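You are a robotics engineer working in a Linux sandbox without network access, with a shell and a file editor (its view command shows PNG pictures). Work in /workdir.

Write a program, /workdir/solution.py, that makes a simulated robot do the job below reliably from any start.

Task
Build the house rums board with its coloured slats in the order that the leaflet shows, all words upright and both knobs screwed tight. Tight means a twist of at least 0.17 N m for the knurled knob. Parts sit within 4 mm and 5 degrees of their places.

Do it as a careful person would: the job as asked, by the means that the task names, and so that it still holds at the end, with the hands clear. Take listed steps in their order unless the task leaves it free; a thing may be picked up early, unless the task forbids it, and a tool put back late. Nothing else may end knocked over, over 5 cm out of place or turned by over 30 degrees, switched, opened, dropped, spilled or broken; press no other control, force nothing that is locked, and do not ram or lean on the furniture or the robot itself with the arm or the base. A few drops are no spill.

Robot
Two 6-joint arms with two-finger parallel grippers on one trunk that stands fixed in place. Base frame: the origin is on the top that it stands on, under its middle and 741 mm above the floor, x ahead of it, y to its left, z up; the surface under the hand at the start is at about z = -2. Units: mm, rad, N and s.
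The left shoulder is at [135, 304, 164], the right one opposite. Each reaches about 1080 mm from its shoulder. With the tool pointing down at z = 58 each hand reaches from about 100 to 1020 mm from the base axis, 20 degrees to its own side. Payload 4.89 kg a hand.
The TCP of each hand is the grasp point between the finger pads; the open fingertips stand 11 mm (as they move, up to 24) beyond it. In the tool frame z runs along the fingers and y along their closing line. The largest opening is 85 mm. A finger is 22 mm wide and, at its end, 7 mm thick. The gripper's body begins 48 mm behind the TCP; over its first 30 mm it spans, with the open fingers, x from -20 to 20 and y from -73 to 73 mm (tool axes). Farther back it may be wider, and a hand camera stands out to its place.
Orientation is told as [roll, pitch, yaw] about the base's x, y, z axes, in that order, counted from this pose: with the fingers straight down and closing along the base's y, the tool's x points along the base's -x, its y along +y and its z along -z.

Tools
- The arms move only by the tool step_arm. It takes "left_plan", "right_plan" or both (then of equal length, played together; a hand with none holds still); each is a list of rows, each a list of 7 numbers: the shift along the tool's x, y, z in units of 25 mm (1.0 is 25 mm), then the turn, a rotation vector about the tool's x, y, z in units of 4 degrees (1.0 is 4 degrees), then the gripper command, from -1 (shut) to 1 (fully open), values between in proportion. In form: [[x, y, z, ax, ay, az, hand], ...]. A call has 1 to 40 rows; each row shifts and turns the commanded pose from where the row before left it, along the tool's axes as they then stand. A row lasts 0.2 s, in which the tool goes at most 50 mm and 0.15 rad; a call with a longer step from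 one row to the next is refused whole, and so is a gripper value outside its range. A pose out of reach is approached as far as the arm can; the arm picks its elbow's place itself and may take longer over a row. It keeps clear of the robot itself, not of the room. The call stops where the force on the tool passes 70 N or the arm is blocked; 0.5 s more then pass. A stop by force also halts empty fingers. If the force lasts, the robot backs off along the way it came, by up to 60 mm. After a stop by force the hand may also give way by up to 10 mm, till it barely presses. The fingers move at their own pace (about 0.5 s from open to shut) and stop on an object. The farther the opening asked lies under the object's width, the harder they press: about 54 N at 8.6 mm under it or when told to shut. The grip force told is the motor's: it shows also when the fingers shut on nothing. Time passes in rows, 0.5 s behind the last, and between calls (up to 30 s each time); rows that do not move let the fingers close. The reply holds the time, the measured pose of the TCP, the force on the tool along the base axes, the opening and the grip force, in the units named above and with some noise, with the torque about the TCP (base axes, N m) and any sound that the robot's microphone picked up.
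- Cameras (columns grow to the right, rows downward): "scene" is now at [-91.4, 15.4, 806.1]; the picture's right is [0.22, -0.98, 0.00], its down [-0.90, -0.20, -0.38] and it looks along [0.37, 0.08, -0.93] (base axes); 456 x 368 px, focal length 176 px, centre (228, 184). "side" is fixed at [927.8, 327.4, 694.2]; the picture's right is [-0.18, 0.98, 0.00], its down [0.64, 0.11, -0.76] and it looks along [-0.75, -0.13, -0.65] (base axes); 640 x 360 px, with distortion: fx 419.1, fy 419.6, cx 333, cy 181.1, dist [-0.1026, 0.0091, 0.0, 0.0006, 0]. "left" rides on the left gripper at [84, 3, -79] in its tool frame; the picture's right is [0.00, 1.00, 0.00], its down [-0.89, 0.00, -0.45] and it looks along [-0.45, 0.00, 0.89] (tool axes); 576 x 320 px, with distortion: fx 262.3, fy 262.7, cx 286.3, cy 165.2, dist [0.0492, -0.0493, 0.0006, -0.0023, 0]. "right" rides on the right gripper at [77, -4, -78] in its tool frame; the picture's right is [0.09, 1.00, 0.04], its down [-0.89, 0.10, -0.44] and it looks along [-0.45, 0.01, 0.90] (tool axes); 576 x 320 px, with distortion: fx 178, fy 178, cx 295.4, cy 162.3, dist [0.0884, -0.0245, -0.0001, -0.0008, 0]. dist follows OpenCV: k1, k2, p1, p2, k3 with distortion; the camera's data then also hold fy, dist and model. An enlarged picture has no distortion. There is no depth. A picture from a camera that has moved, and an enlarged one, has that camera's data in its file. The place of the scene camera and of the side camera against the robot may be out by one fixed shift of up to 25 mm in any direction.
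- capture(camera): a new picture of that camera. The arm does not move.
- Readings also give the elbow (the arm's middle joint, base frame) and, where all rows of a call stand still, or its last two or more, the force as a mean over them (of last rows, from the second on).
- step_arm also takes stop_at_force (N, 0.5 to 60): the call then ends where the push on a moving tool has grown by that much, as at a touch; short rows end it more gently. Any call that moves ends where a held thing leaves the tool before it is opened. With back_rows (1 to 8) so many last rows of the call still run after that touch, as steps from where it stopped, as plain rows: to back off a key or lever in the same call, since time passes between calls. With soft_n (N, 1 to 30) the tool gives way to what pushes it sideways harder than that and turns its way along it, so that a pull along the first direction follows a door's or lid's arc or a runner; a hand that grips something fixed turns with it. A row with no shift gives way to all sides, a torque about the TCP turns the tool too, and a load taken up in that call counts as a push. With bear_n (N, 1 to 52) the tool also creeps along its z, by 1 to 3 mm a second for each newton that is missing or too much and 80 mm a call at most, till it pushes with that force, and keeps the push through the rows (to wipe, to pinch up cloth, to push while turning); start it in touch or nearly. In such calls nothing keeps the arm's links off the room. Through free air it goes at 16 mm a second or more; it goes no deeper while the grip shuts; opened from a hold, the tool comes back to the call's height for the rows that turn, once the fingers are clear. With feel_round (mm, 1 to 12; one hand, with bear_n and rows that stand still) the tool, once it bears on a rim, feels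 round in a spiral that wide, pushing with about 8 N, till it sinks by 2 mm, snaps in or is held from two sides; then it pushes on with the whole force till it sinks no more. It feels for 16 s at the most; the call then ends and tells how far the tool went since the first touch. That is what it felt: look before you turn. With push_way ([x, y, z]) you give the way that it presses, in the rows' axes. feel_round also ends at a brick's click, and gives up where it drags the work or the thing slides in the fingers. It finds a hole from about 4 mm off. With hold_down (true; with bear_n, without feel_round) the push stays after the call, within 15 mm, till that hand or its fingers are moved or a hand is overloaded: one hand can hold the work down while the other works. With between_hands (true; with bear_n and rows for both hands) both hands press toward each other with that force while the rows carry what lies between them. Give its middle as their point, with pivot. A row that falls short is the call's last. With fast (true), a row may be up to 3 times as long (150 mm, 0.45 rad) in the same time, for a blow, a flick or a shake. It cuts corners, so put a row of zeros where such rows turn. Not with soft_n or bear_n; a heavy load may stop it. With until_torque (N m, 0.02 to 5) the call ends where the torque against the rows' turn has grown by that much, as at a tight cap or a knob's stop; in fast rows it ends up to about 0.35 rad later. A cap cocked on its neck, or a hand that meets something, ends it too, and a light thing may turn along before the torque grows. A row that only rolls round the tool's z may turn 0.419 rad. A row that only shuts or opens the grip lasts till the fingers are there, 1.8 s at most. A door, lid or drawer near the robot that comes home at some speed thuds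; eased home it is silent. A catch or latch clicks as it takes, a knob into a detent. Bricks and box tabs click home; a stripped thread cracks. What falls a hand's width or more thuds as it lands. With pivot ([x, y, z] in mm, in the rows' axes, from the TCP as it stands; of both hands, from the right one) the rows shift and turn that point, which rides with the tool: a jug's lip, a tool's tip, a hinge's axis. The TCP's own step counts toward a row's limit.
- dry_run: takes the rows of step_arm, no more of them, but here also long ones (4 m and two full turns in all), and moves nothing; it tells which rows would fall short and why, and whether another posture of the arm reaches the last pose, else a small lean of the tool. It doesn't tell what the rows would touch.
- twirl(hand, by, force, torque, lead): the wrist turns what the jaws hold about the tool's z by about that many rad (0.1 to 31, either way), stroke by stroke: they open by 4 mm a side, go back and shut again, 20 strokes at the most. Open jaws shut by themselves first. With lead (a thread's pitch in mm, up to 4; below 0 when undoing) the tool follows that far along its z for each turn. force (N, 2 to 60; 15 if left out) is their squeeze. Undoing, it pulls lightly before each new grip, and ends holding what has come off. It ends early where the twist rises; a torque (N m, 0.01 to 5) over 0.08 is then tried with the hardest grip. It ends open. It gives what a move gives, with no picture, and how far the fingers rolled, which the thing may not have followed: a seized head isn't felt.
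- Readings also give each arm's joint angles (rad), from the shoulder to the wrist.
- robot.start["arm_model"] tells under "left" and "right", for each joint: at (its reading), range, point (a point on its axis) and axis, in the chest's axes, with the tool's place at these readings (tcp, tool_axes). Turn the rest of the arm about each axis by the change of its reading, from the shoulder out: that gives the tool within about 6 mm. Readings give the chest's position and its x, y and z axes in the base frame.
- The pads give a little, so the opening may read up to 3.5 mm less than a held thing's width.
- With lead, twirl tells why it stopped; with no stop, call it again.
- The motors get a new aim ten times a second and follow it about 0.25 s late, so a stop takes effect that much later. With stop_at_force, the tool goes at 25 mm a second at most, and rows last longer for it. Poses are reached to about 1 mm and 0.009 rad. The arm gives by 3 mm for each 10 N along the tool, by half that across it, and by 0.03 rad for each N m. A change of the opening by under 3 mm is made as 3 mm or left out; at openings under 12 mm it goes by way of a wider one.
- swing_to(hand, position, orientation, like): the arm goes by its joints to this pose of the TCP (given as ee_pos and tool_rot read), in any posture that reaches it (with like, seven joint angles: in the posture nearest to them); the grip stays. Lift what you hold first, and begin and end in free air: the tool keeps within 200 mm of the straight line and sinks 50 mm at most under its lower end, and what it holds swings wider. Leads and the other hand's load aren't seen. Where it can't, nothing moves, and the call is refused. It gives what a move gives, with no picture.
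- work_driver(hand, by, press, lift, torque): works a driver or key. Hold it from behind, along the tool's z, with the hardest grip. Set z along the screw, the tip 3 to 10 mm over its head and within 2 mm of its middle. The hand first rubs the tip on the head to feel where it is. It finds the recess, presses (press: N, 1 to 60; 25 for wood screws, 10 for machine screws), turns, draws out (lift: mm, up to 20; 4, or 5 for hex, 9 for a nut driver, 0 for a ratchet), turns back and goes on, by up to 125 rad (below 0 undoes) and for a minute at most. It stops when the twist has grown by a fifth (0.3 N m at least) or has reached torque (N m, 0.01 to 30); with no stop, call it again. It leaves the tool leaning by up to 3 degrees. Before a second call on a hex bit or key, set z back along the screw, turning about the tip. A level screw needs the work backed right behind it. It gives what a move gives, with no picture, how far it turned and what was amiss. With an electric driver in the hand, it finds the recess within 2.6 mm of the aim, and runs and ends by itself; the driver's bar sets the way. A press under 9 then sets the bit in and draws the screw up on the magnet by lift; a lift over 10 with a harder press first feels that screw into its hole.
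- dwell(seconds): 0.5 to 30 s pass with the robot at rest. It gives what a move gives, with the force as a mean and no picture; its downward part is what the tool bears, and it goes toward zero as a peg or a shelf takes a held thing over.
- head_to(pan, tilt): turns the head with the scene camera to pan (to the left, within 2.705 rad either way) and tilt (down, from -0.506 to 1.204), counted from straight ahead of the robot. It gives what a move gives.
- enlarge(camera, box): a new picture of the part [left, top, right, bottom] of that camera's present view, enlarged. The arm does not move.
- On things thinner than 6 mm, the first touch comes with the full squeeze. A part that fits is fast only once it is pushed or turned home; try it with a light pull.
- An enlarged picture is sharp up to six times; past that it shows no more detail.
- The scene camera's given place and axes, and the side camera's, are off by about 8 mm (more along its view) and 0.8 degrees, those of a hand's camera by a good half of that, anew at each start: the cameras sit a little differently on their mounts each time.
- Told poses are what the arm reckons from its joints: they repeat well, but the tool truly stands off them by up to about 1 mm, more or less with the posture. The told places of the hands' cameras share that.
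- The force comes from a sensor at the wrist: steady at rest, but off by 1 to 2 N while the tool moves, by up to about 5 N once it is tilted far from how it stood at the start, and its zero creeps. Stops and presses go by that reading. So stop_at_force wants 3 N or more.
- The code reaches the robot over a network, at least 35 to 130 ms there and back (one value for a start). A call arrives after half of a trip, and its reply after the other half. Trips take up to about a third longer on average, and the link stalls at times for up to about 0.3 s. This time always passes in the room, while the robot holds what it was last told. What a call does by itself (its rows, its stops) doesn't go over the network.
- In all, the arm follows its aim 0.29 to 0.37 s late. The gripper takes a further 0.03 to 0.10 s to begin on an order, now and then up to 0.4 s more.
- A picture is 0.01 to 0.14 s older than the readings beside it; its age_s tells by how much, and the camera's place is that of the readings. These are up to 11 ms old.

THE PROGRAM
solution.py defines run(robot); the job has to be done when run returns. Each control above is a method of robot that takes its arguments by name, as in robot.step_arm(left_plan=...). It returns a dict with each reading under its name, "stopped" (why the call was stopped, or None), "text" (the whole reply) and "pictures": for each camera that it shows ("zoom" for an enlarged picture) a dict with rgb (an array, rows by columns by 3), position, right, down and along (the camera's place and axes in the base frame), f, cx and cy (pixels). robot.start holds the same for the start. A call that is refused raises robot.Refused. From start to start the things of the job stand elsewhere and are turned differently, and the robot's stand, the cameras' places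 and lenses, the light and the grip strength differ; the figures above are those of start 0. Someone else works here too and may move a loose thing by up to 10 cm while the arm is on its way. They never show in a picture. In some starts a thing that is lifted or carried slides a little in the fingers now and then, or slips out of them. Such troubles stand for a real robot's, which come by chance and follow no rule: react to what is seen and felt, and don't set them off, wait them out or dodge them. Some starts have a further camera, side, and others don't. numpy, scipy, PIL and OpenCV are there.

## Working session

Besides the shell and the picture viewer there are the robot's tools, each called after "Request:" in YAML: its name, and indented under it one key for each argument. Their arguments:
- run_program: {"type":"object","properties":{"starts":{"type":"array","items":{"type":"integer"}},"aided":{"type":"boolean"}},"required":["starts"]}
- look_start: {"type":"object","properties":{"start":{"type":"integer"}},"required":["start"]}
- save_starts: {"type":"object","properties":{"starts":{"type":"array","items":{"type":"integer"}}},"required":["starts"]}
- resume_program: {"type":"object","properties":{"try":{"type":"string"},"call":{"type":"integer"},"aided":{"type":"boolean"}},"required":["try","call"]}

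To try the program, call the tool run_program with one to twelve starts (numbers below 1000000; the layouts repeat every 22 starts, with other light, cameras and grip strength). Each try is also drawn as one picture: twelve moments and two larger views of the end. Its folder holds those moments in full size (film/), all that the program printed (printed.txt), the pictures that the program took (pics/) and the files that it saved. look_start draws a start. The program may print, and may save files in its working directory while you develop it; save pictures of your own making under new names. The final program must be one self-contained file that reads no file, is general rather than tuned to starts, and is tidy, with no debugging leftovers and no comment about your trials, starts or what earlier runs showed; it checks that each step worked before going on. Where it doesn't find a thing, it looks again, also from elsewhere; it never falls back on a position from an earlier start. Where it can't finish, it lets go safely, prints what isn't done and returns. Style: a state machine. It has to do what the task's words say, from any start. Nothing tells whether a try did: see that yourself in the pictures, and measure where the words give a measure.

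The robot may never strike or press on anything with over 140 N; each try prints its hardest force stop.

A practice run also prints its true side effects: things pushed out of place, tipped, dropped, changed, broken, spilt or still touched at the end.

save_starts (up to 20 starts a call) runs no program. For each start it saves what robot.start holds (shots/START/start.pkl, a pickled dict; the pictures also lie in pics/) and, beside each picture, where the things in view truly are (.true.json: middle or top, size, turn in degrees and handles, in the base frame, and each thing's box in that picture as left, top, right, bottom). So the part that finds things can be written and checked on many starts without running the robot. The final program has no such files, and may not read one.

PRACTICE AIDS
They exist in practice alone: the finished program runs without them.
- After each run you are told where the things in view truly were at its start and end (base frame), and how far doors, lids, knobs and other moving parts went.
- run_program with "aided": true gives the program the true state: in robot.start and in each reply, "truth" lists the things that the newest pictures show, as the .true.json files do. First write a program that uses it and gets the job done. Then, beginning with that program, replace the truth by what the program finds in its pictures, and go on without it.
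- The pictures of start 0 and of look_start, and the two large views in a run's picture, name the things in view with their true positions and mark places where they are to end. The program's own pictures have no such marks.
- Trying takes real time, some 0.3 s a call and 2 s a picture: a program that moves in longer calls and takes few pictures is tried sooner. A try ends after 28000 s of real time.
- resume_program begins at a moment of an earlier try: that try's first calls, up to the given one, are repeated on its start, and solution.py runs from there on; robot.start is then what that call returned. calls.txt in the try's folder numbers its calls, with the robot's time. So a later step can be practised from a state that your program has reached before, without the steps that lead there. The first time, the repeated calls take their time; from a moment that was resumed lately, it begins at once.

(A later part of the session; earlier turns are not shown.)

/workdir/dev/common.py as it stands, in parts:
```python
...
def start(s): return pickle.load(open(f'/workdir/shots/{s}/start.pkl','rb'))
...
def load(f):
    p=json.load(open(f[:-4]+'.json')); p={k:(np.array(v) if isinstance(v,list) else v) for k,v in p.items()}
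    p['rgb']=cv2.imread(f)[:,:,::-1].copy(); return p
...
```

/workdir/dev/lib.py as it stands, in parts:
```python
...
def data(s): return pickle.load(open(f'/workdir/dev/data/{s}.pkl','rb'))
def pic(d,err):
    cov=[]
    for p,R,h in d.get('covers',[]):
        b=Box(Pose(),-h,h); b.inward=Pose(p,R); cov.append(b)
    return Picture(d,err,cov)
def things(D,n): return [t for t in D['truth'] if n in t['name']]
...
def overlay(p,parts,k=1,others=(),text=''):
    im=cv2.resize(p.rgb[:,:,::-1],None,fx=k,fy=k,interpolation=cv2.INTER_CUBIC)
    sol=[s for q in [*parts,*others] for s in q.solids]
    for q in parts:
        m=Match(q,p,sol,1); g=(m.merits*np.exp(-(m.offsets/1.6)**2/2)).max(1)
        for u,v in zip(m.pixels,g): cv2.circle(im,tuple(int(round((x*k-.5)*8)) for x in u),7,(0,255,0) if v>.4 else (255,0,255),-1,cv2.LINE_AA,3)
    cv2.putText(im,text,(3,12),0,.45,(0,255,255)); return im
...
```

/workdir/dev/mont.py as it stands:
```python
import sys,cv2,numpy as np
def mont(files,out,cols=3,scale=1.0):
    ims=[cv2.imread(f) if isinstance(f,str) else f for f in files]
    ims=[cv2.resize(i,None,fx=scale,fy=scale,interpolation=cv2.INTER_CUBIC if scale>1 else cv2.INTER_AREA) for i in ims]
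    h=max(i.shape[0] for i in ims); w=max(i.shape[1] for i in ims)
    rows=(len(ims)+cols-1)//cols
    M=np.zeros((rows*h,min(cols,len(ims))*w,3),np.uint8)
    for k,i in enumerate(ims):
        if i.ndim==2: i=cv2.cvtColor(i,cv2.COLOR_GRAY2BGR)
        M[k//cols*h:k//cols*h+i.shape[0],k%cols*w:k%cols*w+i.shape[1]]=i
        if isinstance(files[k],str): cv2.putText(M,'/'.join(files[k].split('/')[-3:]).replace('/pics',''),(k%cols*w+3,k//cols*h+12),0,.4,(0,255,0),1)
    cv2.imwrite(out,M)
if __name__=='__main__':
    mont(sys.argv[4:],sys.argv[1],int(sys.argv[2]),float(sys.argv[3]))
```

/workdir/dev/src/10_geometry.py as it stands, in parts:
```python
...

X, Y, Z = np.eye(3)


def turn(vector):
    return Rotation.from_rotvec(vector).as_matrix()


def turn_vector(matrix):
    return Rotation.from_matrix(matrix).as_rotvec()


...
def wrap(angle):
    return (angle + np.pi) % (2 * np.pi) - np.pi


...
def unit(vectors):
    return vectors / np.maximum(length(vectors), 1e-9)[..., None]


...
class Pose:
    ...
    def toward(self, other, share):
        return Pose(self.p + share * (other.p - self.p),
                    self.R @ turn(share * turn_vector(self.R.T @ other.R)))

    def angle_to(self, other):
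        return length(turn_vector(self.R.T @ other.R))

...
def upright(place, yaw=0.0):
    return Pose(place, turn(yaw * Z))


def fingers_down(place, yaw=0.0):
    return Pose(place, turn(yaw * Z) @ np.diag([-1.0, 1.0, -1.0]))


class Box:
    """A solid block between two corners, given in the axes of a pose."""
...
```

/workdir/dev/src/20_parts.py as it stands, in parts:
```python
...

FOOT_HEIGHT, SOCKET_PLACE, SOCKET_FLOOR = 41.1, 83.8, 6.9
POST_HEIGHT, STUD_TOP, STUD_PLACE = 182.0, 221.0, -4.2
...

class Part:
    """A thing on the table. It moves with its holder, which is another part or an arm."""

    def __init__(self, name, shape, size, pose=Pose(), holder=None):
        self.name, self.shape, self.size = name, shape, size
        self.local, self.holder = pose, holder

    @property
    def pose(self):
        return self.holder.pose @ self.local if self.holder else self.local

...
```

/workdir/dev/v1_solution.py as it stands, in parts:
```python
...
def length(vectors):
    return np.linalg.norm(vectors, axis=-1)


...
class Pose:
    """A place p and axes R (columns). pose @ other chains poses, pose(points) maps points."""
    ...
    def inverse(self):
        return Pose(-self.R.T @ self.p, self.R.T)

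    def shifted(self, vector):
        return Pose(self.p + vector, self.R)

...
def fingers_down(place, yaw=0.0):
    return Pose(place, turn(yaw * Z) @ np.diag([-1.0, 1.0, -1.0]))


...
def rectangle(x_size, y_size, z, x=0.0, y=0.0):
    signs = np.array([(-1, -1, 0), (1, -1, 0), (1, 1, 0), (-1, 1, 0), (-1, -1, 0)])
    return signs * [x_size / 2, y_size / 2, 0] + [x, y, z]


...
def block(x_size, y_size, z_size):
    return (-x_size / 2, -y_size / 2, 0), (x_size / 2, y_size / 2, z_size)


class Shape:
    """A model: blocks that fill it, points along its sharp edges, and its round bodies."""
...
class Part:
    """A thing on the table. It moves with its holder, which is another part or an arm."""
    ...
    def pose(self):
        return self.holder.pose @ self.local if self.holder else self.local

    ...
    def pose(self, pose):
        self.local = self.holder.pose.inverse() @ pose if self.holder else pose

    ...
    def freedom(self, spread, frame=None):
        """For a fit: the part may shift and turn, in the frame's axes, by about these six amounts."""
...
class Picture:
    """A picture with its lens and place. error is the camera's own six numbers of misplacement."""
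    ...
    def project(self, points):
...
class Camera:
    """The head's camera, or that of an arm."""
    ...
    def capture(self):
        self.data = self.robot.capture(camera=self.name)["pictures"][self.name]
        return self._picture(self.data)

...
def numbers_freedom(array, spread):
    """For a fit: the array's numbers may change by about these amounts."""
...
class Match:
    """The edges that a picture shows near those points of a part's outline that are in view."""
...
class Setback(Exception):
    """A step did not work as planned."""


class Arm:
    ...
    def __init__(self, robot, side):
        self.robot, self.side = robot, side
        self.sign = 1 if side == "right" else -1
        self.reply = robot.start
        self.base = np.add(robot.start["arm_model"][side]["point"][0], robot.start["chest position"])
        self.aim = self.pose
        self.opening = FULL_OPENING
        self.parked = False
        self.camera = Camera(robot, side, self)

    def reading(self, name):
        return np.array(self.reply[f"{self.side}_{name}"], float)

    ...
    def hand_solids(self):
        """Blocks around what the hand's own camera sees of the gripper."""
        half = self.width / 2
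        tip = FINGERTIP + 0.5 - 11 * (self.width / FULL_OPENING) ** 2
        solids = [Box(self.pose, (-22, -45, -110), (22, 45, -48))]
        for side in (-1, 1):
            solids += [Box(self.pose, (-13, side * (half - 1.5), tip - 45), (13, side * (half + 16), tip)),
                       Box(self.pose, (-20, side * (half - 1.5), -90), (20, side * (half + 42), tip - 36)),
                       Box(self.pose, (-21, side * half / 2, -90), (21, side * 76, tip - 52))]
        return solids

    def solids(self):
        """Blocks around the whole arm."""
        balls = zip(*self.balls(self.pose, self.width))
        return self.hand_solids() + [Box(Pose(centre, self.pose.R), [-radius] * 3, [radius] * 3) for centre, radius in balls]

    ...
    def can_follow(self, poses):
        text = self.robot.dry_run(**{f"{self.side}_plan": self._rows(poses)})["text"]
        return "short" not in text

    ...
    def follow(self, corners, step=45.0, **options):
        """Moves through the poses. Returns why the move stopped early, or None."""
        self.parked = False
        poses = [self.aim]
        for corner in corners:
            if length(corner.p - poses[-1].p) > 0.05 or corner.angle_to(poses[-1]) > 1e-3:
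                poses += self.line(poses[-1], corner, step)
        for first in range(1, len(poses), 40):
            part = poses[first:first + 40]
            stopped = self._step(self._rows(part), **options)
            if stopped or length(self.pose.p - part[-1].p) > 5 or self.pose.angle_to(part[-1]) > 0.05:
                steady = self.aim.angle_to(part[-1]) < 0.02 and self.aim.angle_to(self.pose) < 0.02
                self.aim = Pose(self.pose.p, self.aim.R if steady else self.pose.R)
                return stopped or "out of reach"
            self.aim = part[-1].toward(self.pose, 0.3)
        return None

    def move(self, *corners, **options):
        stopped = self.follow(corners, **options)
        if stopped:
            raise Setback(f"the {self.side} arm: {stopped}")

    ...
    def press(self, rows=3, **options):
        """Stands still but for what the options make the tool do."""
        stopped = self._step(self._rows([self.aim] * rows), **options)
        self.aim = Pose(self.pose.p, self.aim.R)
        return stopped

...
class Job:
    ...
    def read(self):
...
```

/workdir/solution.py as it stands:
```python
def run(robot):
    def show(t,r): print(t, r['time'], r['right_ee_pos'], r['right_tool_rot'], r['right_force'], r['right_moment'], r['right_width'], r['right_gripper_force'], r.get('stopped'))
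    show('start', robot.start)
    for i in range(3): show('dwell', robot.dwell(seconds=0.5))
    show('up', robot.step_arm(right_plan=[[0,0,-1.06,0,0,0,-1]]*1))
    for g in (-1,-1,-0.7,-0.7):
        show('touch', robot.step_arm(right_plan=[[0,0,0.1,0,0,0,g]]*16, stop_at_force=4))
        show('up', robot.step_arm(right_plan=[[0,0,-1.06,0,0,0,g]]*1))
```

Request:
resume_program:
  try: "018_start9"
  call: 15
  aided: true

```text
start 9: the program ran to its end; ended at 61 s after 12 calls; force stops 2, the hardest at 117 N; side effects: none; picture: runs/019_start9/film.png
truly, at the start (base frame, mm): board foot middle [358.0, 0.0, 13.0], turned 77.0 degrees; grooved post middle [339.0, -280.0, 107.0], turned 132.0 degrees; grooved post middle [389.0, -235.0, 107.0], turned -48.0 degrees; banana slat middle [217.0, 220.0, 14.0], turned 81.0 degrees; coffee slat middle [135.0, 233.0, 14.0], turned -99.0 degrees; coconut slat middle [94.0, 239.0, 14.0], turned -99.0 degrees; mint slat middle [53.0, 246.0, 14.0], turned 81.0 degrees; hibiscus slat middle [176.0, 226.0, 14.0], turned -99.0 degrees; title rail middle [167.0, 7.0, 7.0], turned -46.0 degrees; knurled knob middle [121.0, -243.0, 2.0], turned -10.0 degrees; knurled knob middle [356.0, -160.0, 2.0], turned -149.0 degrees; leaflet middle [621.0, 0.0, 118.0], turned -84.0 degrees; post block middle [364.0, -258.0, 10.0], turned -48.0 degrees
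truly, at the end (base frame, mm): board foot middle [358.0, 0.0, 13.0], turned 77.0 degrees; grooved post middle [339.0, -280.0, 107.0], turned 132.0 degrees; grooved post middle [389.0, -235.0, 107.0], turned -48.0 degrees; banana slat middle [217.0, 220.0, 14.0], turned 81.0 degrees; coffee slat middle [135.0, 233.0, 14.0], turned -99.0 degrees; coconut slat middle [94.0, 239.0, 14.0], turned -99.0 degrees; mint slat middle [53.0, 246.0, 14.0], turned 81.0 degrees; hibiscus slat middle [176.0, 226.0, 14.0], turned -99.0 degrees; title rail middle [167.0, 7.0, 7.0], turned -46.0 degrees; knurled knob middle [121.0, -243.0, 2.0], turned -10.0 degrees; knurled knob middle [356.0, -160.0, 2.0], turned -149.0 degrees; post block middle [364.0, -258.0, 10.0], turned -48.0 degrees; slat block middle [135.0, 233.0, 0.0], turned -99.0 degrees; leaflet middle [621.0, 0.0, 118.0], turned -84.0 degrees
start 41.1 [200.8, -150.2, 16.8] [0.002, 0.002, 0.632] [3.1, 4.2, 3.8] [-0.07, -0.05, 0.0] 0.0 67.9 stopped in row 25 (right hand): the force on the tool changed by as much as was asked; the commanded pose now lies on the row's line, as far along as the tool got
dwell 41.7 [200.6, -150.4, 17.0] [0.002, 0.003, 0.632] [-0.3, -0.4, 0.1] [0.05, -0.05, 0.01] 0.0 67.9 stopped (right hand): the force on the tool passed its limit at 117 N (the readings are from after the stop); the commanded pose is now the measured one
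dwell 42.8 [200.6, -150.3, 16.8] [0.002, 0.002, 0.632] [0.0, 0.2, 0.2] [-0.02, 0.0, 0.01] 0.0 68.0 None
dwell 43.9 [200.7, -150.2, 16.9] [0.002, 0.002, 0.632] [0.2, 0.2, 0.3] [-0.03, 0.03, 0.0] 0.0 68.2 None
up 44.7 [199.8, -150.6, 43.5] [0.004, 0.0, 0.632] [1.0, 0.7, 0.1] [-0.11, 0.13, -0.01] 0.0 68.6 None
touch 47.9 [200.4, -150.4, 16.8] [0.002, 0.002, 0.632] [-0.8, -0.2, 3.2] [-0.03, 0.01, 0.03] 0.0 68.4 stopped in row 13 (right hand): the force on the tool changed by as much as was asked; the commanded pose now lies on the row's line, as far along as the tool got
up 48.8 [199.9, -150.5, 43.2] [0.004, 0.0, 0.632] [-0.2, 0.4, -0.5] [-0.05, -0.04, -0.01] 0.0 68.4 None
touch 52.0 [200.1, -150.4, 16.9] [0.002, 0.002, 0.632] [0.1, 0.5, 0.1] [-0.06, 0.0, 0.01] 0.0 68.8 stopped in row 13 (right hand): the force on the tool changed by as much as was asked; the commanded pose now lies on the row's line, as far along as the tool got
up 52.8 [200.7, -150.6, 43.0] [0.004, 0.002, 0.632] [1.3, 0.1, -0.4] [-0.01, 0.18, -0.01] 0.0 68.3 None
touch 55.9 [200.8, -149.9, 17.2] [0.002, 0.003, 0.632] [0.7, 0.4, -0.6] [-0.06, 0.09, 0.01] 12.7 0.0 stopped in row 13 (right hand): the force on the tool passed its limit at 70 N (the readings are from after the stop); the commanded pose is now the measured one
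up 56.8 [200.1, -150.5, 43.5] [0.004, 0.0, 0.632] [0.5, 0.2, -0.6] [-0.02, 0.07, -0.02] 12.7 0.0 None
touch 60.0 [200.4, -150.1, 17.1] [0.002, 0.002, 0.632] [0.1, 0.1, 0.3] [-0.01, 0.0, 0.01] 12.7 0.2 stopped in row 13 (right hand): the force on the tool changed by as much as was asked; the commanded pose now lies on the row's line, as far along as the tool got
up 60.8 [200.2, -150.4, 43.5] [0.004, 0.0, 0.632] [0.7, 0.2, -0.5] [-0.02, 0.09, -0.01] 12.7 0.1 None
```

```bash
cd /workdir && cp dev/v1_solution.py solution.py
cd dev && cat t_cal.py && python3 - <<'E'
from lib import *
D=data(3); print([k for k in D]); 
c=pickle.load(open('cal.pkl','rb')); print(type(c), c[3] if isinstance(c,dict) else c[3])
E
```

```text
from lib import *
out={}
for s in range(22):
    D=data(s); t=things(D,'foot')[0]; T=tpose(t)
    for side in('right','left'):
        err=np.zeros(6); size=np.ones(1); P=[pic(D[f'cal{side}{i}'],err) for i in range(6)]
        if (s,side) in((9,'right'),(12,'left')): P=P[:5]
        top=D['touch'+side][0]-23.7
        if top<20: top=t['foot_top_z'][1]
        foot=Part('foot',FOOT,size,T if (s,side)!=(9,'left') else T.shifted([58,61.5,0]))
        for r in((14,8),(4,2,1.5)):
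            foot.pose=foot.pose.shifted((top-foot.at(FOOT_HEIGHT*Z)[2])*Z)
            fit([foot],P,[foot.freedom([8,8,0,0,0,.05]),numbers_freedom(size,[.04]),numbers_freedom(err,[5,5,5,.01,.01,.01])],reaches=r)
        sup=[Match(foot,p,[],1).support for p in P]
        if min(sup)<.7: print(s,side,sup)
        out[s,side]=(err,size,foot.pose.p,foot.pose.R)
pickle.dump(out,open('/workdir/dev/cal.pkl','wb'))
R=[]
for (s,side),(err,size,p,Rm) in out.items():
    if s in(9,12): continue
    D=data(s); r=[]
    for i in range(6):
        P=pic(D[f'cal{side}{i}'],err); f=Part('f',FOOT,size,Pose(p,Rm)); fit([f],[P],[f.freedom([3,3,0,0,0,.02])],reaches=(2,1)); r.append([*(f.pose.p-p)[:2],np.degrees(f.pose.yaw-Pose(p,Rm).yaw)])
    R.append(r)
R=np.array(R); print('per view sd',R.std(0).T); print(np.abs(R).max((0,1)))
exec(open('/workdir/dev/t_tune.py').read().split('def tune')[0])
run(cases('knob','knob%dz','right',0),KNOB,[3,3,0,0,0,0],True)
run(cases('groov','grooved%dz','right',SOCKET_FLOOR),POST,[3,3,0,0,0,.05],True)
run(cases('rail','rail%dw','left',0),RAIL,[3,3,0,0,0,.05],True)
['truth', 'wide', 'mosaic', 'leaflet', 'calright0', 'footright', 'calright1', 'calright2', 'calright3', 'calright4', 'touchright', 'calright5', 'grooved0w', 'grooved0z', 'grooved1w', 'grooved1z', 'knob0w', 'knob0z', 'knob1w', 'knob1z', 'calleft0', 'footleft', 'calleft1', 'calleft2', 'calleft3', 'calleft4', 'touchleft', 'calleft5', 'hibiscus0w', 'rail0w']Traceback (most recent call last):
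  File "<stdin>", line 3, in <module>
KeyError: 3
```

```bash
cd /workdir/dev && cat > t_finger.py <<'E'
from lib import *
C=pickle.load(open('cal.pkl','rb'))
def tool(st,side): return Pose(st[side+'_ee_pos'],Rotation.from_euler('xyz',st[side+'_tool_rot']).as_matrix()@fingers_down(Z).R)
def pads(w,tip,xs=11,th=7):
    lines=[];blocks=[]
    for s in(-1,1):
        y=s*w/2
        lines+=[[(-xs,y,tip),(xs,y,tip),(xs,y+s*th,tip)],[(xs,y,tip),(xs,y,tip-30)],[(-xs,y,tip),(-xs,y,tip-30)]]
        blocks.append(((-xs,y,tip-37),(xs,y+s*th,tip)))
    return Shape(blocks,lines)
if __name__=='__main__':
    ims=[]
    for s in(2,3,5):
        st=pickle.load(open(f'/workdir/shots/{s}/start.pkl','rb'))
        for side in('right','left'):
            P=Picture(st['pictures'][side],C[s,side][0]); f=Part('f',pads(85,11),np.ones(1),tool(st,side))
            im=overlay(P,[f],4); u=P.project(f.at(np.array([0,0,0.])))*4; k=P.focal[0]/262
            im=im[int(u[1]-170*k):int(u[1]+230*k),int(u[0]-600*k):int(u[0]+600*k)]; ims.append(cv2.resize(im,(900,300)))
    mont(ims,'m.png',2,1)
E
python3 t_finger.py
```

```text
(no output)
```

View /workdir/dev/m.png

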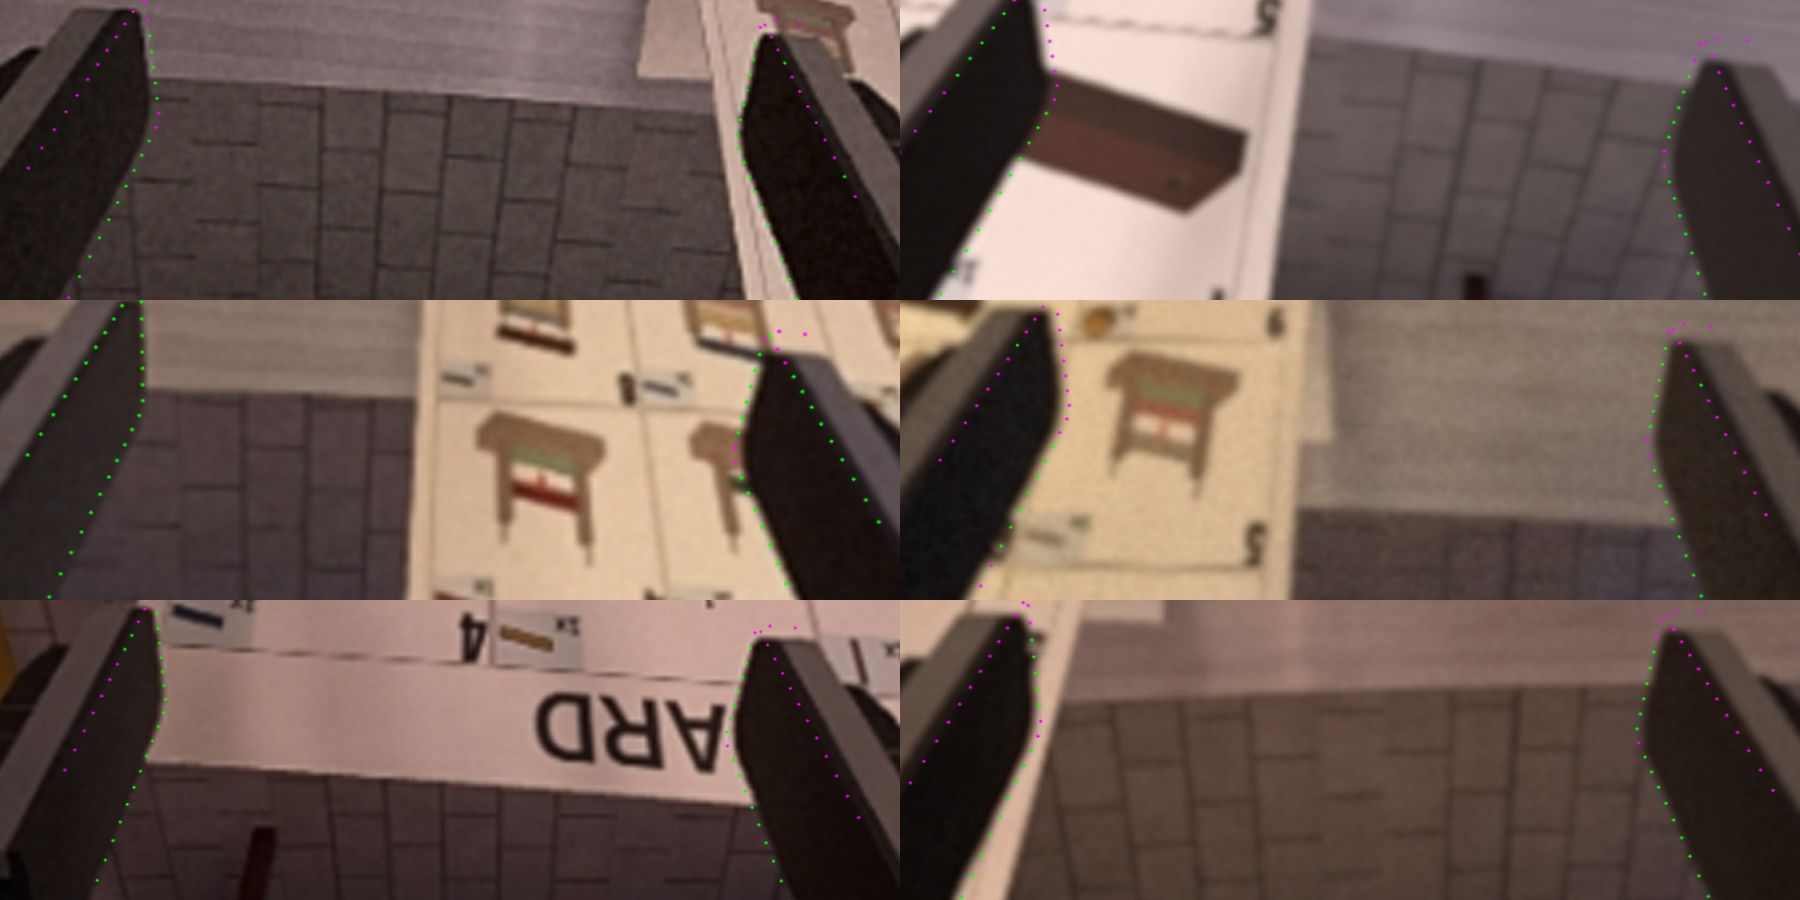

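```bash
cd /workdir/dev && cat > t_finger2.py <<'E'
from t_finger import *
for w,tip in((85,9),(85.6,9),(86.2,9)):
    R=[]
    for s in range(22):
        st=pickle.load(open(f'/workdir/shots/{s}/start.pkl','rb')); D=data(s)
        for side in('right','left'):
            P=Picture(st['pictures'][side],C[s,side][0]); T=tool(st,side); f=Part('f',pads(w,tip),np.ones(1),T)
            Ps=[P]
            for k in ['foot'+side]+[f'cal{side}{i}' for i in range(6)]:
                if D[k].get('dist') is not None or abs(D[k]['f']-P.focal[0])<1e-6:
                    Q=Picture(D[k],C[s,side][0]); Q.told=P.told; Ps.append(Q)
            fit([f],Ps,[f.freedom([.4,.4,5,0,0,0],T)],reaches=(4,2,1))
            R.append([*T.inverse()(f.pose.p),len(Ps),np.mean([Match(f,p,[],1).support for p in Ps])])
    R=np.array(R); print(w,tip,R.mean(0),R.std(0),R.min(0),R.max(0))
print(R[:,2].reshape(-1,2).T)
E
python3 t_finger2.py
```

```text
85 9 [1.51 0.03 0.04 2.05 0.74] [0.38 0.3  0.61 0.3  0.05] [ 0.68 -0.62 -1.49  2.    0.59] [2.6  0.7  1.04 4.   0.81]
85.6 9 [1.11 0.03 0.68 2.05 0.74] [0.35 0.3  0.6  0.3  0.05] [ 0.27 -0.6  -0.86  2.    0.58] [2.1  0.71 1.71 4.   0.81]
86.2 9 [0.71 0.03 1.32 2.05 0.73] [0.34 0.3  0.6  0.3  0.05] [-0.13 -0.57 -0.23  2.    0.57] [1.59 0.71 2.37 4.   0.81]
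[[ 2.02  1.47  1.66  2.22  1.35  2.14  0.88  2.15  0.77  0.48  1.22  2.37  1.24  0.34  1.62  1.23  1.44  1.89  1.48  1.38  0.99  1.89]
 [ 0.57  1.35  0.61  0.76  1.09  1.52  1.66  1.89  0.74  1.61  0.25  1.08  1.97  1.13 -0.01  1.48  1.16 -0.23  1.62  1.76  1.73  1.96]]
```

```bash
cd /workdir/dev && cat > t_finger3.py <<'E'
from t_finger import *
# measure each edge's offset separately
V=[]
for s in range(22):
    st=pickle.load(open(f'/workdir/shots/{s}/start.pkl','rb')); D=data(s)
    for side in('right','left'):
        P=Picture(st['pictures'][side],C[s,side][0]); T=tool(st,side)
        Q=Picture(D['foot'+side],C[s,side][0]); Q.told=P.told; V.append((T,[P,Q]))
w=42.5
for name,line,ax in (('tip inner',lambda s:[(-8,s*w,9),(8,s*w,9)],2),('tip front',lambda s:[(11,s*(w+1.5),9),(11,s*(w+6.6),9)],2),('front',lambda s:[(11,s*w,5),(11,s*w,-22)],0),('back',lambda s:[(-11,s*w,5),(-11,s*w,-22)],0),('outer',lambda s:[(11,s*(w+7.5),5),(11,s*(w+7.5),-6)],2)):
    R=[]
    for T,Ps in V:
        f=Part('f',Shape([block(.01,.01,.01)],[line(-1),line(1)]*6),np.ones(1),T); sp=np.zeros(6); sp[ax]=8; sp[1]=.3
        fit([f],Ps,[f.freedom(sp,T)],reaches=(3,2,1)); R.append(T.inverse()(f.pose.p)[ax])
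    print(name,np.median(R),np.std(R))
E
python3 t_finger3.py
```

```text
tip inner 0.24403831386732122 0.5998380322705842
tip front -2.153988678976077 0.518401002352741
front 2.42527408505066 0.5000321273624769
back 1.2492333642803715 0.5243640780436832
outer -0.021222728767952503 0.020089807158194892
```

```bash
cd /workdir/dev && cat > t_finger4.py <<'E'
from t_finger import *
E=np.array([[(-8,42.5,9.2),(8,42.5,9.2)],[(11,43,6.85),(11,48.5,6.85)],[(13.4,42.5,4),(13.4,42.5,-22)],[(-9.75,42.5,4),(-9.75,42.5,-22)]])
PADS=Shape([block(1,1,1)],[*E,*E*[1,-1,1]])
R=[]
for s in range(22):
    st=pickle.load(open(f'/workdir/shots/{s}/start.pkl','rb')); D=data(s); t=things(D,'foot')[0]
    for side in('right','left'):
        e0,s0,p0,R0=C[s,side]
        err=np.zeros(6); size=np.ones(1); P=[pic(D[f'cal{side}{i}'],err) for i in range(6)]
        if (s,side) in((9,'right'),(12,'left')): P=P[:5]
        A=Picture(st['pictures'][side],err); Q=Picture(D['foot'+side],err); Q.told=A.told; f=Part('f',PADS,np.ones(1),tool(st,side))
        fit([f],[A,Q],[numbers_freedom(err,[6,6,6,0,0,0])],reaches=(12,8,4,2,1)); e1=err.copy(); sup0=np.mean([Match(f,p,[],1).support for p in(A,Q)])
        foot=Part('foot',FOOT,size,Pose(p0+[2,2,2],R0))
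        for r in((8,4),(2,1.5)):
            fit([foot],P,[foot.freedom([8,8,8,0,0,.05]),numbers_freedom(size,[.04]),numbers_freedom(err,[1,1,1,.01,.01,.01])],reaches=r)
            T=f.pose; fit([f],[A,Q],[f.freedom([0,0,4,0,0,0])],reaches=(3,2,1)); dz=T.p-f.pose.p; f.pose=T
            err[:3]+=A.told.R.T@dz; foot.pose=foot.pose.shifted(dz)
        R.append([*(foot.pose.p-p0),100*(size[0]-s0[0]),foot.at(FOOT_HEIGHT*Z)[2]-t['foot_top_z'][1],foot.pose.p[2]-t['foot_top_z'][0],p0[2]-t['foot_top_z'][0],sup0,length(e1[:3]-e0[:3]),length(e0[:3])])
R=np.array(R); print(R.mean(0),R.std(0),R.min(0),R.max(0),sep='\n'); print(R[:,5].reshape(-1,2).T)
E
python3 t_finger4.py
```

```text
[-0.    0.    0.21 -0.16  0.19  0.45  0.23  0.9   1.57  6.46]
[0.03 0.01 1.53 1.05 1.22 1.69 0.42 0.08 2.3  2.81]
[-0.17 -0.   -1.29 -7.03 -2.11 -1.87 -0.58  0.48  0.42  0.62]
[ 0.01  0.09  9.79  0.07  6.91 10.68  1.1   0.96 15.13 13.46]
[[ 1.04 -0.14  0.58  0.27  0.87  0.52 -0.47  0.7  -0.05 -0.7   0.4   0.9   0.4  -0.68  1.15  0.84 10.68  0.71  0.46 -0.12 -0.58  0.79]
 [-0.21 -0.71 -0.78 -0.34  0.08  0.05  0.5   0.64  0.21  0.18 -0.17 -0.58  1.27  0.77 -0.15  0.41  0.53 -1.87  0.51 -0.15  0.94  0.94]]
```

```bash
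cd /workdir
cat > solution.py <<'E'
import numpy as np
def run(robot):
    def show(t,r): print(t, r['time'], r['left_ee_pos'][2], r['left_tool_rot'][2], r['left_force'][2], r['left_moment'][2], r['left_width'], r.get('fingers rolled',''), (r.get('stopped') or '')[:90], r.get('sound',''))
    for i in range(4):
        r=robot.twirl(hand='left',by=20,lead=1.0,torque=0.08); show('tw',r)
        if r['stopped']: break
    print(list(r))
    def yaw(): print([ (t['yaw'],t['centre']) for t in robot.capture(camera='scene')['truth'] if 'foot' in t['name'] or 'knob' in t['name']])
    yaw()
    show('grip', robot.step_arm(left_plan=[[0,0,0,0,0,0,-1]]))
    show('down', robot.step_arm(left_plan=[[0,0,0.1,0,0,0,-1]]*2))
    for i in range(30):
        r=robot.step_arm(left_plan=[[0,0,0,0,0,0.4,-1]]+[[0,0,0,0,0,0,-1]]*2); show('roll',r)
        if abs(r['left_moment'][2])>0.8: break
    yaw()
E
```

```text
(no output)
```

Request:
resume_program:
  try: "018_start2"
  call: 242
  aided: true

```text
start 2: the program ran to its end; ended at 590 s after 37 calls; force stops 0; side effects: board knob is still touched; board rail is still touched; picture: runs/020_start2/film.png
truly, at the start (base frame, mm): board foot middle [364.0, 14.0, 13.0], turned -79.0 degrees; grooved post middle [399.0, -293.0, 111.0], turned 104.0 degrees; grooved post middle [468.0, -276.0, 111.0], turned 102.0 degrees; mint slat middle [374.0, 248.0, 14.0], turned 84.0 degrees; hibiscus slat middle [246.0, 261.0, 14.0], turned 84.0 degrees; coconut slat middle [289.0, 257.0, 14.0], turned 84.0 degrees; banana slat middle [332.0, 253.0, 14.0], turned -96.0 degrees; coffee slat middle [203.0, 265.0, 14.0], turned -96.0 degrees; title rail middle [170.0, -246.0, 7.0], turned -89.0 degrees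; knurled knob middle [529.0, 48.0, 2.0], turned -67.0 degrees; knurled knob middle [539.0, -55.0, 2.0], turned 23.0 degrees; leaflet middle [704.0, 57.0, 115.0], turned -91.0 degrees; post block middle [433.0, -285.0, 10.0], turned -76.0 degrees; slat block middle [289.0, 257.0, 0.0], turned -96.0 degrees
truly, at the end (base frame, mm): board foot middle [364.0, 14.0, 13.0], turned -79.0 degrees; grooved post middle [349.0, 96.0, 111.0], turned -79.0 degrees; grooved post middle [380.0, -68.0, 111.0], turned 100.0 degrees; mint slat middle [364.0, 13.0, 48.0], turned 101.0 degrees; hibiscus slat middle [364.0, 14.0, 77.0], turned 101.0 degrees; coconut slat middle [365.0, 14.0, 107.0], turned 101.0 degrees; banana slat middle [365.0, 13.0, 136.0], turned -79.0 degrees; coffee slat middle [365.0, 14.0, 165.0], turned -80.0 degrees; title rail middle [366.0, 15.0, 197.0], turned -80.0 degrees; knurled knob middle [381.0, -72.0, 221.0], turned 118.0 degrees; knurled knob middle [539.0, -55.0, 2.0], turned 23.0 degrees; post block middle [433.0, -285.0, 10.0], turned -76.0 degrees; leaflet middle [704.0, 57.0, 115.0], turned -91.0 degrees; slat block middle [288.0, 257.0, 0.0], turned -95.0 degrees
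tw 465.7 237.2 2.82 0.8 0.01 35.6 18.326  
tw 533.7 235.5 -1.66 0.9 0.01 35.6 13.91  
tw 547.5 235.3 -1.651 0.9 0.0 35.6 0.768 the twist at the wrist rose to the torque asked for 
['stopped', 'text', 'time', 'left_ee_pos', 'left_tool_rot', 'left_force', 'left_mean force', 'left_moment', 'left_width', 'left_gripper_force', 'left_joint angles', 'left_elbow', 'right_ee_pos', 'right_tool_rot', 'right_force', 'right_mean force', 'right_moment', 'right_width', 'right_gripper_force', 'right_joint angles', 'right_elbow', 'chest position', 'chest axes', 'head pan, tilt', 'fingers rolled', 'strokes', 'truth', 'pictures']
[(-79.0, [364.0, 14.0, 13.0]), (166.0, [381.0, -72.0, 221.0]), (23.0, [539.0, -55.0, 2.0])]
grip 548.8 235.4 -1.651 1.3 0.0 23.9   
down 549.9 235.3 -1.651 12.0 0.0 23.9   
roll 551.2 235.1 -1.677 12.1 0.01 23.9   
roll 552.6 235.1 -1.705 12.4 0.01 23.9   
roll 553.9 235.2 -1.731 12.3 0.01 23.9   
roll 555.2 235.1 -1.761 12.1 0.02 23.9   
roll 556.6 235.1 -1.787 11.8 0.02 23.9   
roll 557.9 235.4 -1.817 11.8 0.03 23.9   
roll 559.3 235.4 -1.843 11.9 0.01 23.9   
roll 560.6 235.4 -1.873 12.5 0.03 23.9   
roll 562.0 235.4 -1.899 11.7 0.02 23.9   
roll 563.3 235.3 -1.925 11.9 0.02 23.9   
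roll 564.6 235.3 -1.957 12.0 0.06 23.9   
roll 566.0 235.2 -1.981 11.8 0.05 23.9   
roll 567.3 235.2 -2.011 11.7 0.06 23.9   
roll 568.6 235.2 -2.035 11.8 0.11 23.9   
roll 570.0 235.2 -2.068 12.0 0.13 23.9   
roll 571.3 235.2 -2.091 12.0 0.08 23.9   
roll 572.6 235.2 -2.124 12.1 0.11 23.9   
roll 574.0 235.3 -2.149 11.7 0.1 23.9   
roll 575.3 235.3 -2.175 12.2 0.15 23.9   
roll 576.6 235.2 -2.208 12.7 0.12 23.9   
roll 578.0 235.3 -2.229 12.4 0.15 23.9   
roll 579.3 235.3 -2.26 12.1 0.16 23.9   
roll 580.8 235.2 -2.29 11.8 0.17 23.9   
roll 582.1 235.2 -2.313 11.9 0.17 23.9   
roll 583.4 235.2 -2.344 11.9 0.13 23.9   
roll 584.7 235.2 -2.372 11.9 0.2 23.9   
roll 586.1 235.2 -2.398 11.7 0.24 23.9   
roll 587.4 235.2 -2.43 12.5 0.19 23.9   
roll 588.8 235.2 -2.452 11.9 0.24 23.9   
roll 590.1 235.2 -2.482 12.0 0.17 23.9   
[(-79.0, [364.0, 14.0, 13.0]), (118.0, [381.0, -72.0, 221.0]), (23.0, [539.0, -55.0, 2.0])]
```

```bash
cd /workdir && cp dev/v1_solution.py solution.py
cd dev && python3 - <<'E'
from lib import *
ims=[]
for s in (2,20):
    D=data(s); P=pic(D['wide'],np.zeros(6)); print(P.pose.p)
    im=cv2.resize(P.rgb[:,:,::-1],None,fx=2,fy=2)
    for z in (0,200,400,600):
        for x,c in((0,(0,255,0)),(-100,(0,255,255))):
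            u=P.project(rectangle(40,40,z,x))*2; cv2.polylines(im,[u.astype(np.int32)],0,c)
    ims.append(im[330:,200:712])
mont(ims,'m.png',2,1)
for s in range(22): print(np.round(data(s)['wide']['position']),end='')
E
```

```text
[-85.9   0.  808.7]
[-86.    0.1 808.7]
[-86.  -0. 809.][-86.   0. 809.][-86.   0. 809.][-86.   0. 809.][-86.   0. 809.][-86.   0. 809.][-86.   0. 809.][-86.   0. 809.][-86.   0. 809.][-86.  -0. 809.][-86.  -0. 809.][-86.   0. 809.][-86.   0. 809.][-86.  -0. 809.][-86.   0. 809.][-86.   0. 809.][-86.  -0. 808.][-86.   0. 809.][-86.  -0. 809.][-86.   0. 809.][-86.   0. 809.][-86.   0. 809.]
```

View /workdir/dev/m.png

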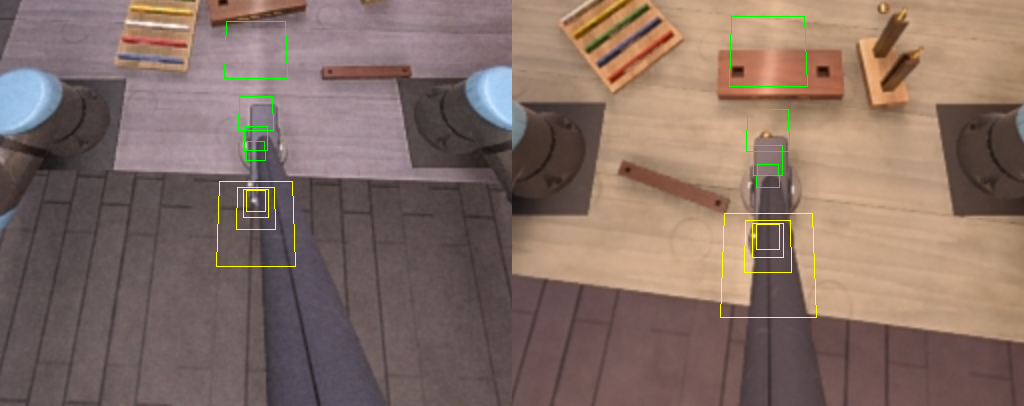

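```bash
cd /workdir/dev && mkdir -p old && cp -r src old/src_v1 && python3 - <<'E'
import re
def sub(f,a,b):
    s=open(f).read(); assert a in s,(f,a); open(f,'w').write(s.replace(a,b))
sub('src/10_geometry.py','X, Y, Z = np.eye(3)\n','X, Y, Z = np.eye(3)\nDOWN = np.diag([-1.0, 1.0, -1.0])       # the tool\'s axes with the fingers straight down\n')
sub('src/10_geometry.py','''def fingers_down(place, yaw=0.0):
    return Pose(place, turn(yaw * Z) @ np.diag([-1.0, 1.0, -1.0]))''','''def fingers_down(place, yaw=0.0, lean=0.0):
    """A pose of the tool. It leans about the line along which the fingers close."""
    return Pose(place, turn(yaw * Z) @ turn(lean * Y) @ DOWN)''')
sub('src/20_parts.py','41.1, 83.8, 6.9','41.1, 83.8, 7.6')
sub('src/20_parts.py','''

class Part:''','''
# The rims of the open finger pads as the hand's camera sees them, in the tool's axes.
PAD_RIMS = np.array([[(-8, 42.5, 9.2), (8, 42.5, 9.2)], [(11, 43, 6.85), (11, 48.5, 6.85)],
                     [(13.4, 42.5, 4), (13.4, 42.5, -22)], [(-9.75, 42.5, 4), (-9.75, 42.5, -22)]])
PADS = Shape([block(1, 1, 1)], [*PAD_RIMS, *PAD_RIMS * [1, -1, 1]])


class Part:''')
E
cat > src/60_arm.py <<'E'
# ---------------------------------------------------------------------------------------- arms

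UPPER_ARM, FOREARM, WRIST, SIDE_OFFSET, TOOL_LENGTH = 425.0, 392.0, 100.0, 134.0, 242.0
STRETCH = UPPER_ARM + FOREARM - 12
FINGERTIP = 24.0        # how far the shut fingers stand beyond the TCP
FULL_OPENING = 85.0
SKYLINE = 285.0         # nothing on the table is higher


class Setback(Exception):
    """A step did not work as planned."""


def hand_balls(opening, load=()):
    """Centres, in the tool's axes, and radii of balls that fill the gripper and the points of its load."""
    back = 11 * (opening / FULL_OPENING) ** 2
    finger = [(-6, 4, 19 - back, 5), (6, 4, 19 - back, 5), (0, 7, -5, 12), (0, 18, -32, 19)]
    balls = [(x, side * (opening / 2 + y), z, r) for x, y, z, r in finger for side in (-1, 1)]
    balls += [(0, y, -68, 21) for y in (-48, -20, 20, 48)]
    balls += [(0, 0, z, 41) for z in (-135, -170, -205, -242)]
    balls += [(-44, y, z, 16) for y in (-6, 6) for z in (-99, -120)]
    balls += [(80, 0, -104, 22), (52, 0, -118, 12)]
    balls = np.array(balls + [(*point, 1) for point in load])
    return balls[:, :3], balls[:, 3]


class Arm:
    """One arm. Its polar coordinates are the wrist's azimuth, radius and height, and its three angles."""

    def __init__(self, robot, side):
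        self.robot, self.side = robot, side
        self.sign = 1 if side == "right" else -1
        self.reply = robot.start
        self.base = np.add(robot.start["arm_model"][side]["point"][0], robot.start["chest position"])
        self.aim = self.pose
        self.opening = FULL_OPENING
        self.load = None
        self.parked = False
        self.camera = Camera(robot, side, self)

    def reading(self, name):
        return np.array(self.reply[f"{self.side}_{name}"], float)

    @property
    def pose(self):
        return Pose(self.reading("ee_pos"), Rotation.from_euler("xyz", self.reading("tool_rot")).as_matrix() @ DOWN)

    @property
    def width(self):
        return float(self.reading("width"))

    # The arm's shape.

    def polar(self, pose):
        x, y, height = pose(-TOOL_LENGTH * Z) - self.base
        radius = np.sqrt(max(x * x + y * y - SIDE_OFFSET ** 2, 1.0))
        azimuth = wrap(np.arctan2(y, x) - self.sign * np.arctan2(SIDE_OFFSET, radius))
        angles = Rotation.from_matrix(turn(-azimuth * Z) @ pose.R @ DOWN).as_euler("YXZ")
        return np.array([azimuth, radius, height, *angles])

    def from_polar(self, polar):
        azimuth, radius, height, *angles = polar
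        wrist = Pose((radius, self.sign * SIDE_OFFSET, height), Rotation.from_euler("YXZ", angles).as_matrix() @ DOWN)
        return upright(self.base, azimuth) @ wrist @ Pose(TOOL_LENGTH * Z)

    @staticmethod
    def forearm_end(polar):
        return np.array([polar[1], 0, polar[2]]) - WRIST * turn(polar[3] * Y) @ X

    def spans(self, pose):
        polar = self.polar(pose)
        return polar[1] > 130 and length(self.forearm_end(polar)) < STRETCH and (abs(polar[3:]) < (1.9, 1.2, 2.95)).all()

    def balls(self, pose, opening, load=()):
        """Centres and radii of balls that fill the hand and the arm."""
        centres, radii = hand_balls(opening, load)
        polar = self.polar(pose)
        end = self.forearm_end(polar)
        bend = (UPPER_ARM ** 2 + length(end) ** 2 - FOREARM ** 2) / (2 * UPPER_ARM * length(end))
        elbow = UPPER_ARM * turn(-np.arccos(np.clip(bend, -1, 1)) * Y) @ unit(end)
        side = self.sign * SIDE_OFFSET * Y
        wrist = side + (polar[1], 0, polar[2])
        links = [(side, elbow + side, 62), (elbow, end, 45), (end - 0.1 * side, end + side, 43),
                 (wrist + 1.15 * (end + side - wrist), wrist, 43)]
        frame = upright(self.base, polar[0])
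        return (np.vstack([pose(centres), *(frame(np.linspace(a, b, 9)) for a, b, _ in links)]),
                np.concatenate([radii, *(np.full(9, radius) for _, _, radius in links)]))

    def hand_solids(self):
        """Blocks around what the hand's own camera sees of the gripper."""
        half = self.width / 2
        tip = FINGERTIP - 11 * (self.width / FULL_OPENING) ** 2
        solids = [Box(self.pose, (-22, -45, -110), (22, 45, -48))]
        for side in (-1, 1):
            solids += [Box(self.pose, (-13, side * (half - 1.5), tip - 45), (13, side * (half + 16), tip)),
                       Box(self.pose, (-20, side * (half - 1.5), -90), (20, side * (half + 42), tip - 36)),
                       Box(self.pose, (-21, side * half / 2, -90), (21, side * 76, tip - 52))]
        return solids

    def solids(self):
        """Blocks around the whole arm."""
        balls = zip(*self.balls(self.pose, self.width))
        return self.hand_solids() + [Box(Pose(centre, self.pose.R), [-r] * 3, [r] * 3) for centre, r in balls if r > 15]

    @property
    def load_points(self):
        return self.load.local(self.load.skin) if self.load else ()

    # Ways through the air.

    def route(self, start, goal, load=(), floor=SKYLINE, stride=1.0):
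        """Poses that lead up till hand and load are above the floor, round to over the goal, and down to it."""
        centres, radii = hand_balls(0, load)

        def deficit(pose):
            return max(0, floor - (pose(centres)[:, 2] - radii).min())

        def way_up(pose):
            polar, rise = self.polar(pose), deficit(pose)
            x, _, z = self.forearm_end(polar)
            straight = np.clip(np.sqrt(max(STRETCH ** 2 - x * x, 0)) - z, 0, rise)
            inward = max(0, x - np.sqrt(max(STRETCH ** 2 - (z + rise) ** 2, 0)))
            return [polar + (0, 0, straight, 0, 0, 0), polar + (0, -inward, rise, 0, 0, 0)]

        out, back = way_up(start), way_up(goal)
        spot = [np.array([other[0], *end[1:5], (end[5] + other[5]) / 2])    # upright, the arm turns on the spot
                for end, other in ((out[1], back[1]), (back[1], out[1])) if end[2] > 720 and end[1] < 200]
        poses = [self.from_polar(out[0])]
        for a, b in itertools.pairwise([*out, *spot, *back[::-1]]):
            azimuth, radius, height, *angles = abs(b - a)
            way = length([azimuth * (max(a[1], b[1]) + 50), radius, height])
            count = int(np.ceil(max(way / 42, abs((b - a)[[0, 5]].sum()) / 0.135, azimuth / 0.12,
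                                    length(angles[:2]) / 0.1, angles[2] / 0.2) / stride))
            stretch = [self.from_polar(polar) for polar in np.linspace(a, b, count + 1)[1:]]
            aloft = a is not out[0] and b is not back[0]
            poses += [pose.shifted(aloft * deficit(pose) * Z) for pose in stretch]
        return [*poses, goal]

    def _rows(self, poses):
        rows, last = [], self.aim
        for pose in poses:
            step = last.inverse() @ pose
            row = [*step.p / 25, *np.degrees(turn_vector(step.R)) / 4, 2 * self.opening / FULL_OPENING - 1]
            rows.append([float(value) for value in row])
            last = pose
        return rows

    def can_follow(self, poses):
        return "short" not in self.robot.dry_run(**{f"{self.side}_plan": self._rows(poses)})["text"]

    # Moves.

    def _step(self, poses, **options):
        self.parked = False
        self.reply = self.robot.step_arm(**{f"{self.side}_plan": self._rows(poses)}, **options)
        return self.reply["stopped"]

    def follow(self, corners, step=45.0, angle=0.14, **options):
        """Moves through the poses, by that much a row at most. Returns why it stopped early, or None."""
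        poses = [self.aim]
        for corner in corners:
            start = poses[-1]
            count = int(max(length(corner.p - start.p) / step, start.angle_to(corner) / angle) + 0.99)
            poses += [start.toward(corner, (index + 1) / count) for index in range(count)]
        for first in range(1, len(poses), 40):
            goal = poses[first:first + 40][-1]
            stopped = self._step(poses[first:first + 40], **options)
            if stopped or length(self.pose.p - goal.p) > 5 or self.pose.angle_to(goal) > 0.05:
                steady = self.aim.angle_to(goal) < 0.02 and self.aim.angle_to(self.pose) < 0.02
                self.aim = Pose(self.pose.p, self.aim.R if steady else self.pose.R)
                return stopped or "out of reach"
            self.aim = goal.toward(self.pose, 0.3)
        return None

    def move(self, *corners, **options):
        stopped = self.follow(corners, **options)
        if stopped:
            raise Setback(f"the {self.side} arm: {stopped}")

    def travel(self, goal, floor=SKYLINE):
        self.move(*self.route(self.aim, goal, self.load_points, floor))

    def feel(self, *corners, force=5, step=5.0):
        """Moves slowly through the poses. Returns whether it touched something on the way."""
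        stopped = self.follow(corners, step, stop_at_force=force)
        if stopped and "force" not in stopped:
            raise Setback(f"the {self.side} arm: {stopped}")
        return bool(stopped)

    def rise(self, height, step=6.0):
        self.move(self.aim.shifted(height * Z), step=step)

    def grip(self, opening):
        self.opening = opening
        self._step([self.aim])
        return self.width

    def twirl(self, **options):
        self.reply = self.robot.twirl(hand=self.side, **options)
        self.aim, self.opening = self.pose, self.width
        return self.reply["stopped"]

    def twist(self):
        """The torque, at rest, against a clockwise turn of the upright tool."""
        return np.mean([self.robot.dwell(seconds=0.5)[f"{self.side}_moment"][2] for _ in range(4)])

    def park(self):
        if not self.parked:
            self.travel(self.from_polar([1.9 * self.sign, 190, 738, 0, 0, 0]))
            self.parked = True


E
```

```text
(no output)
```

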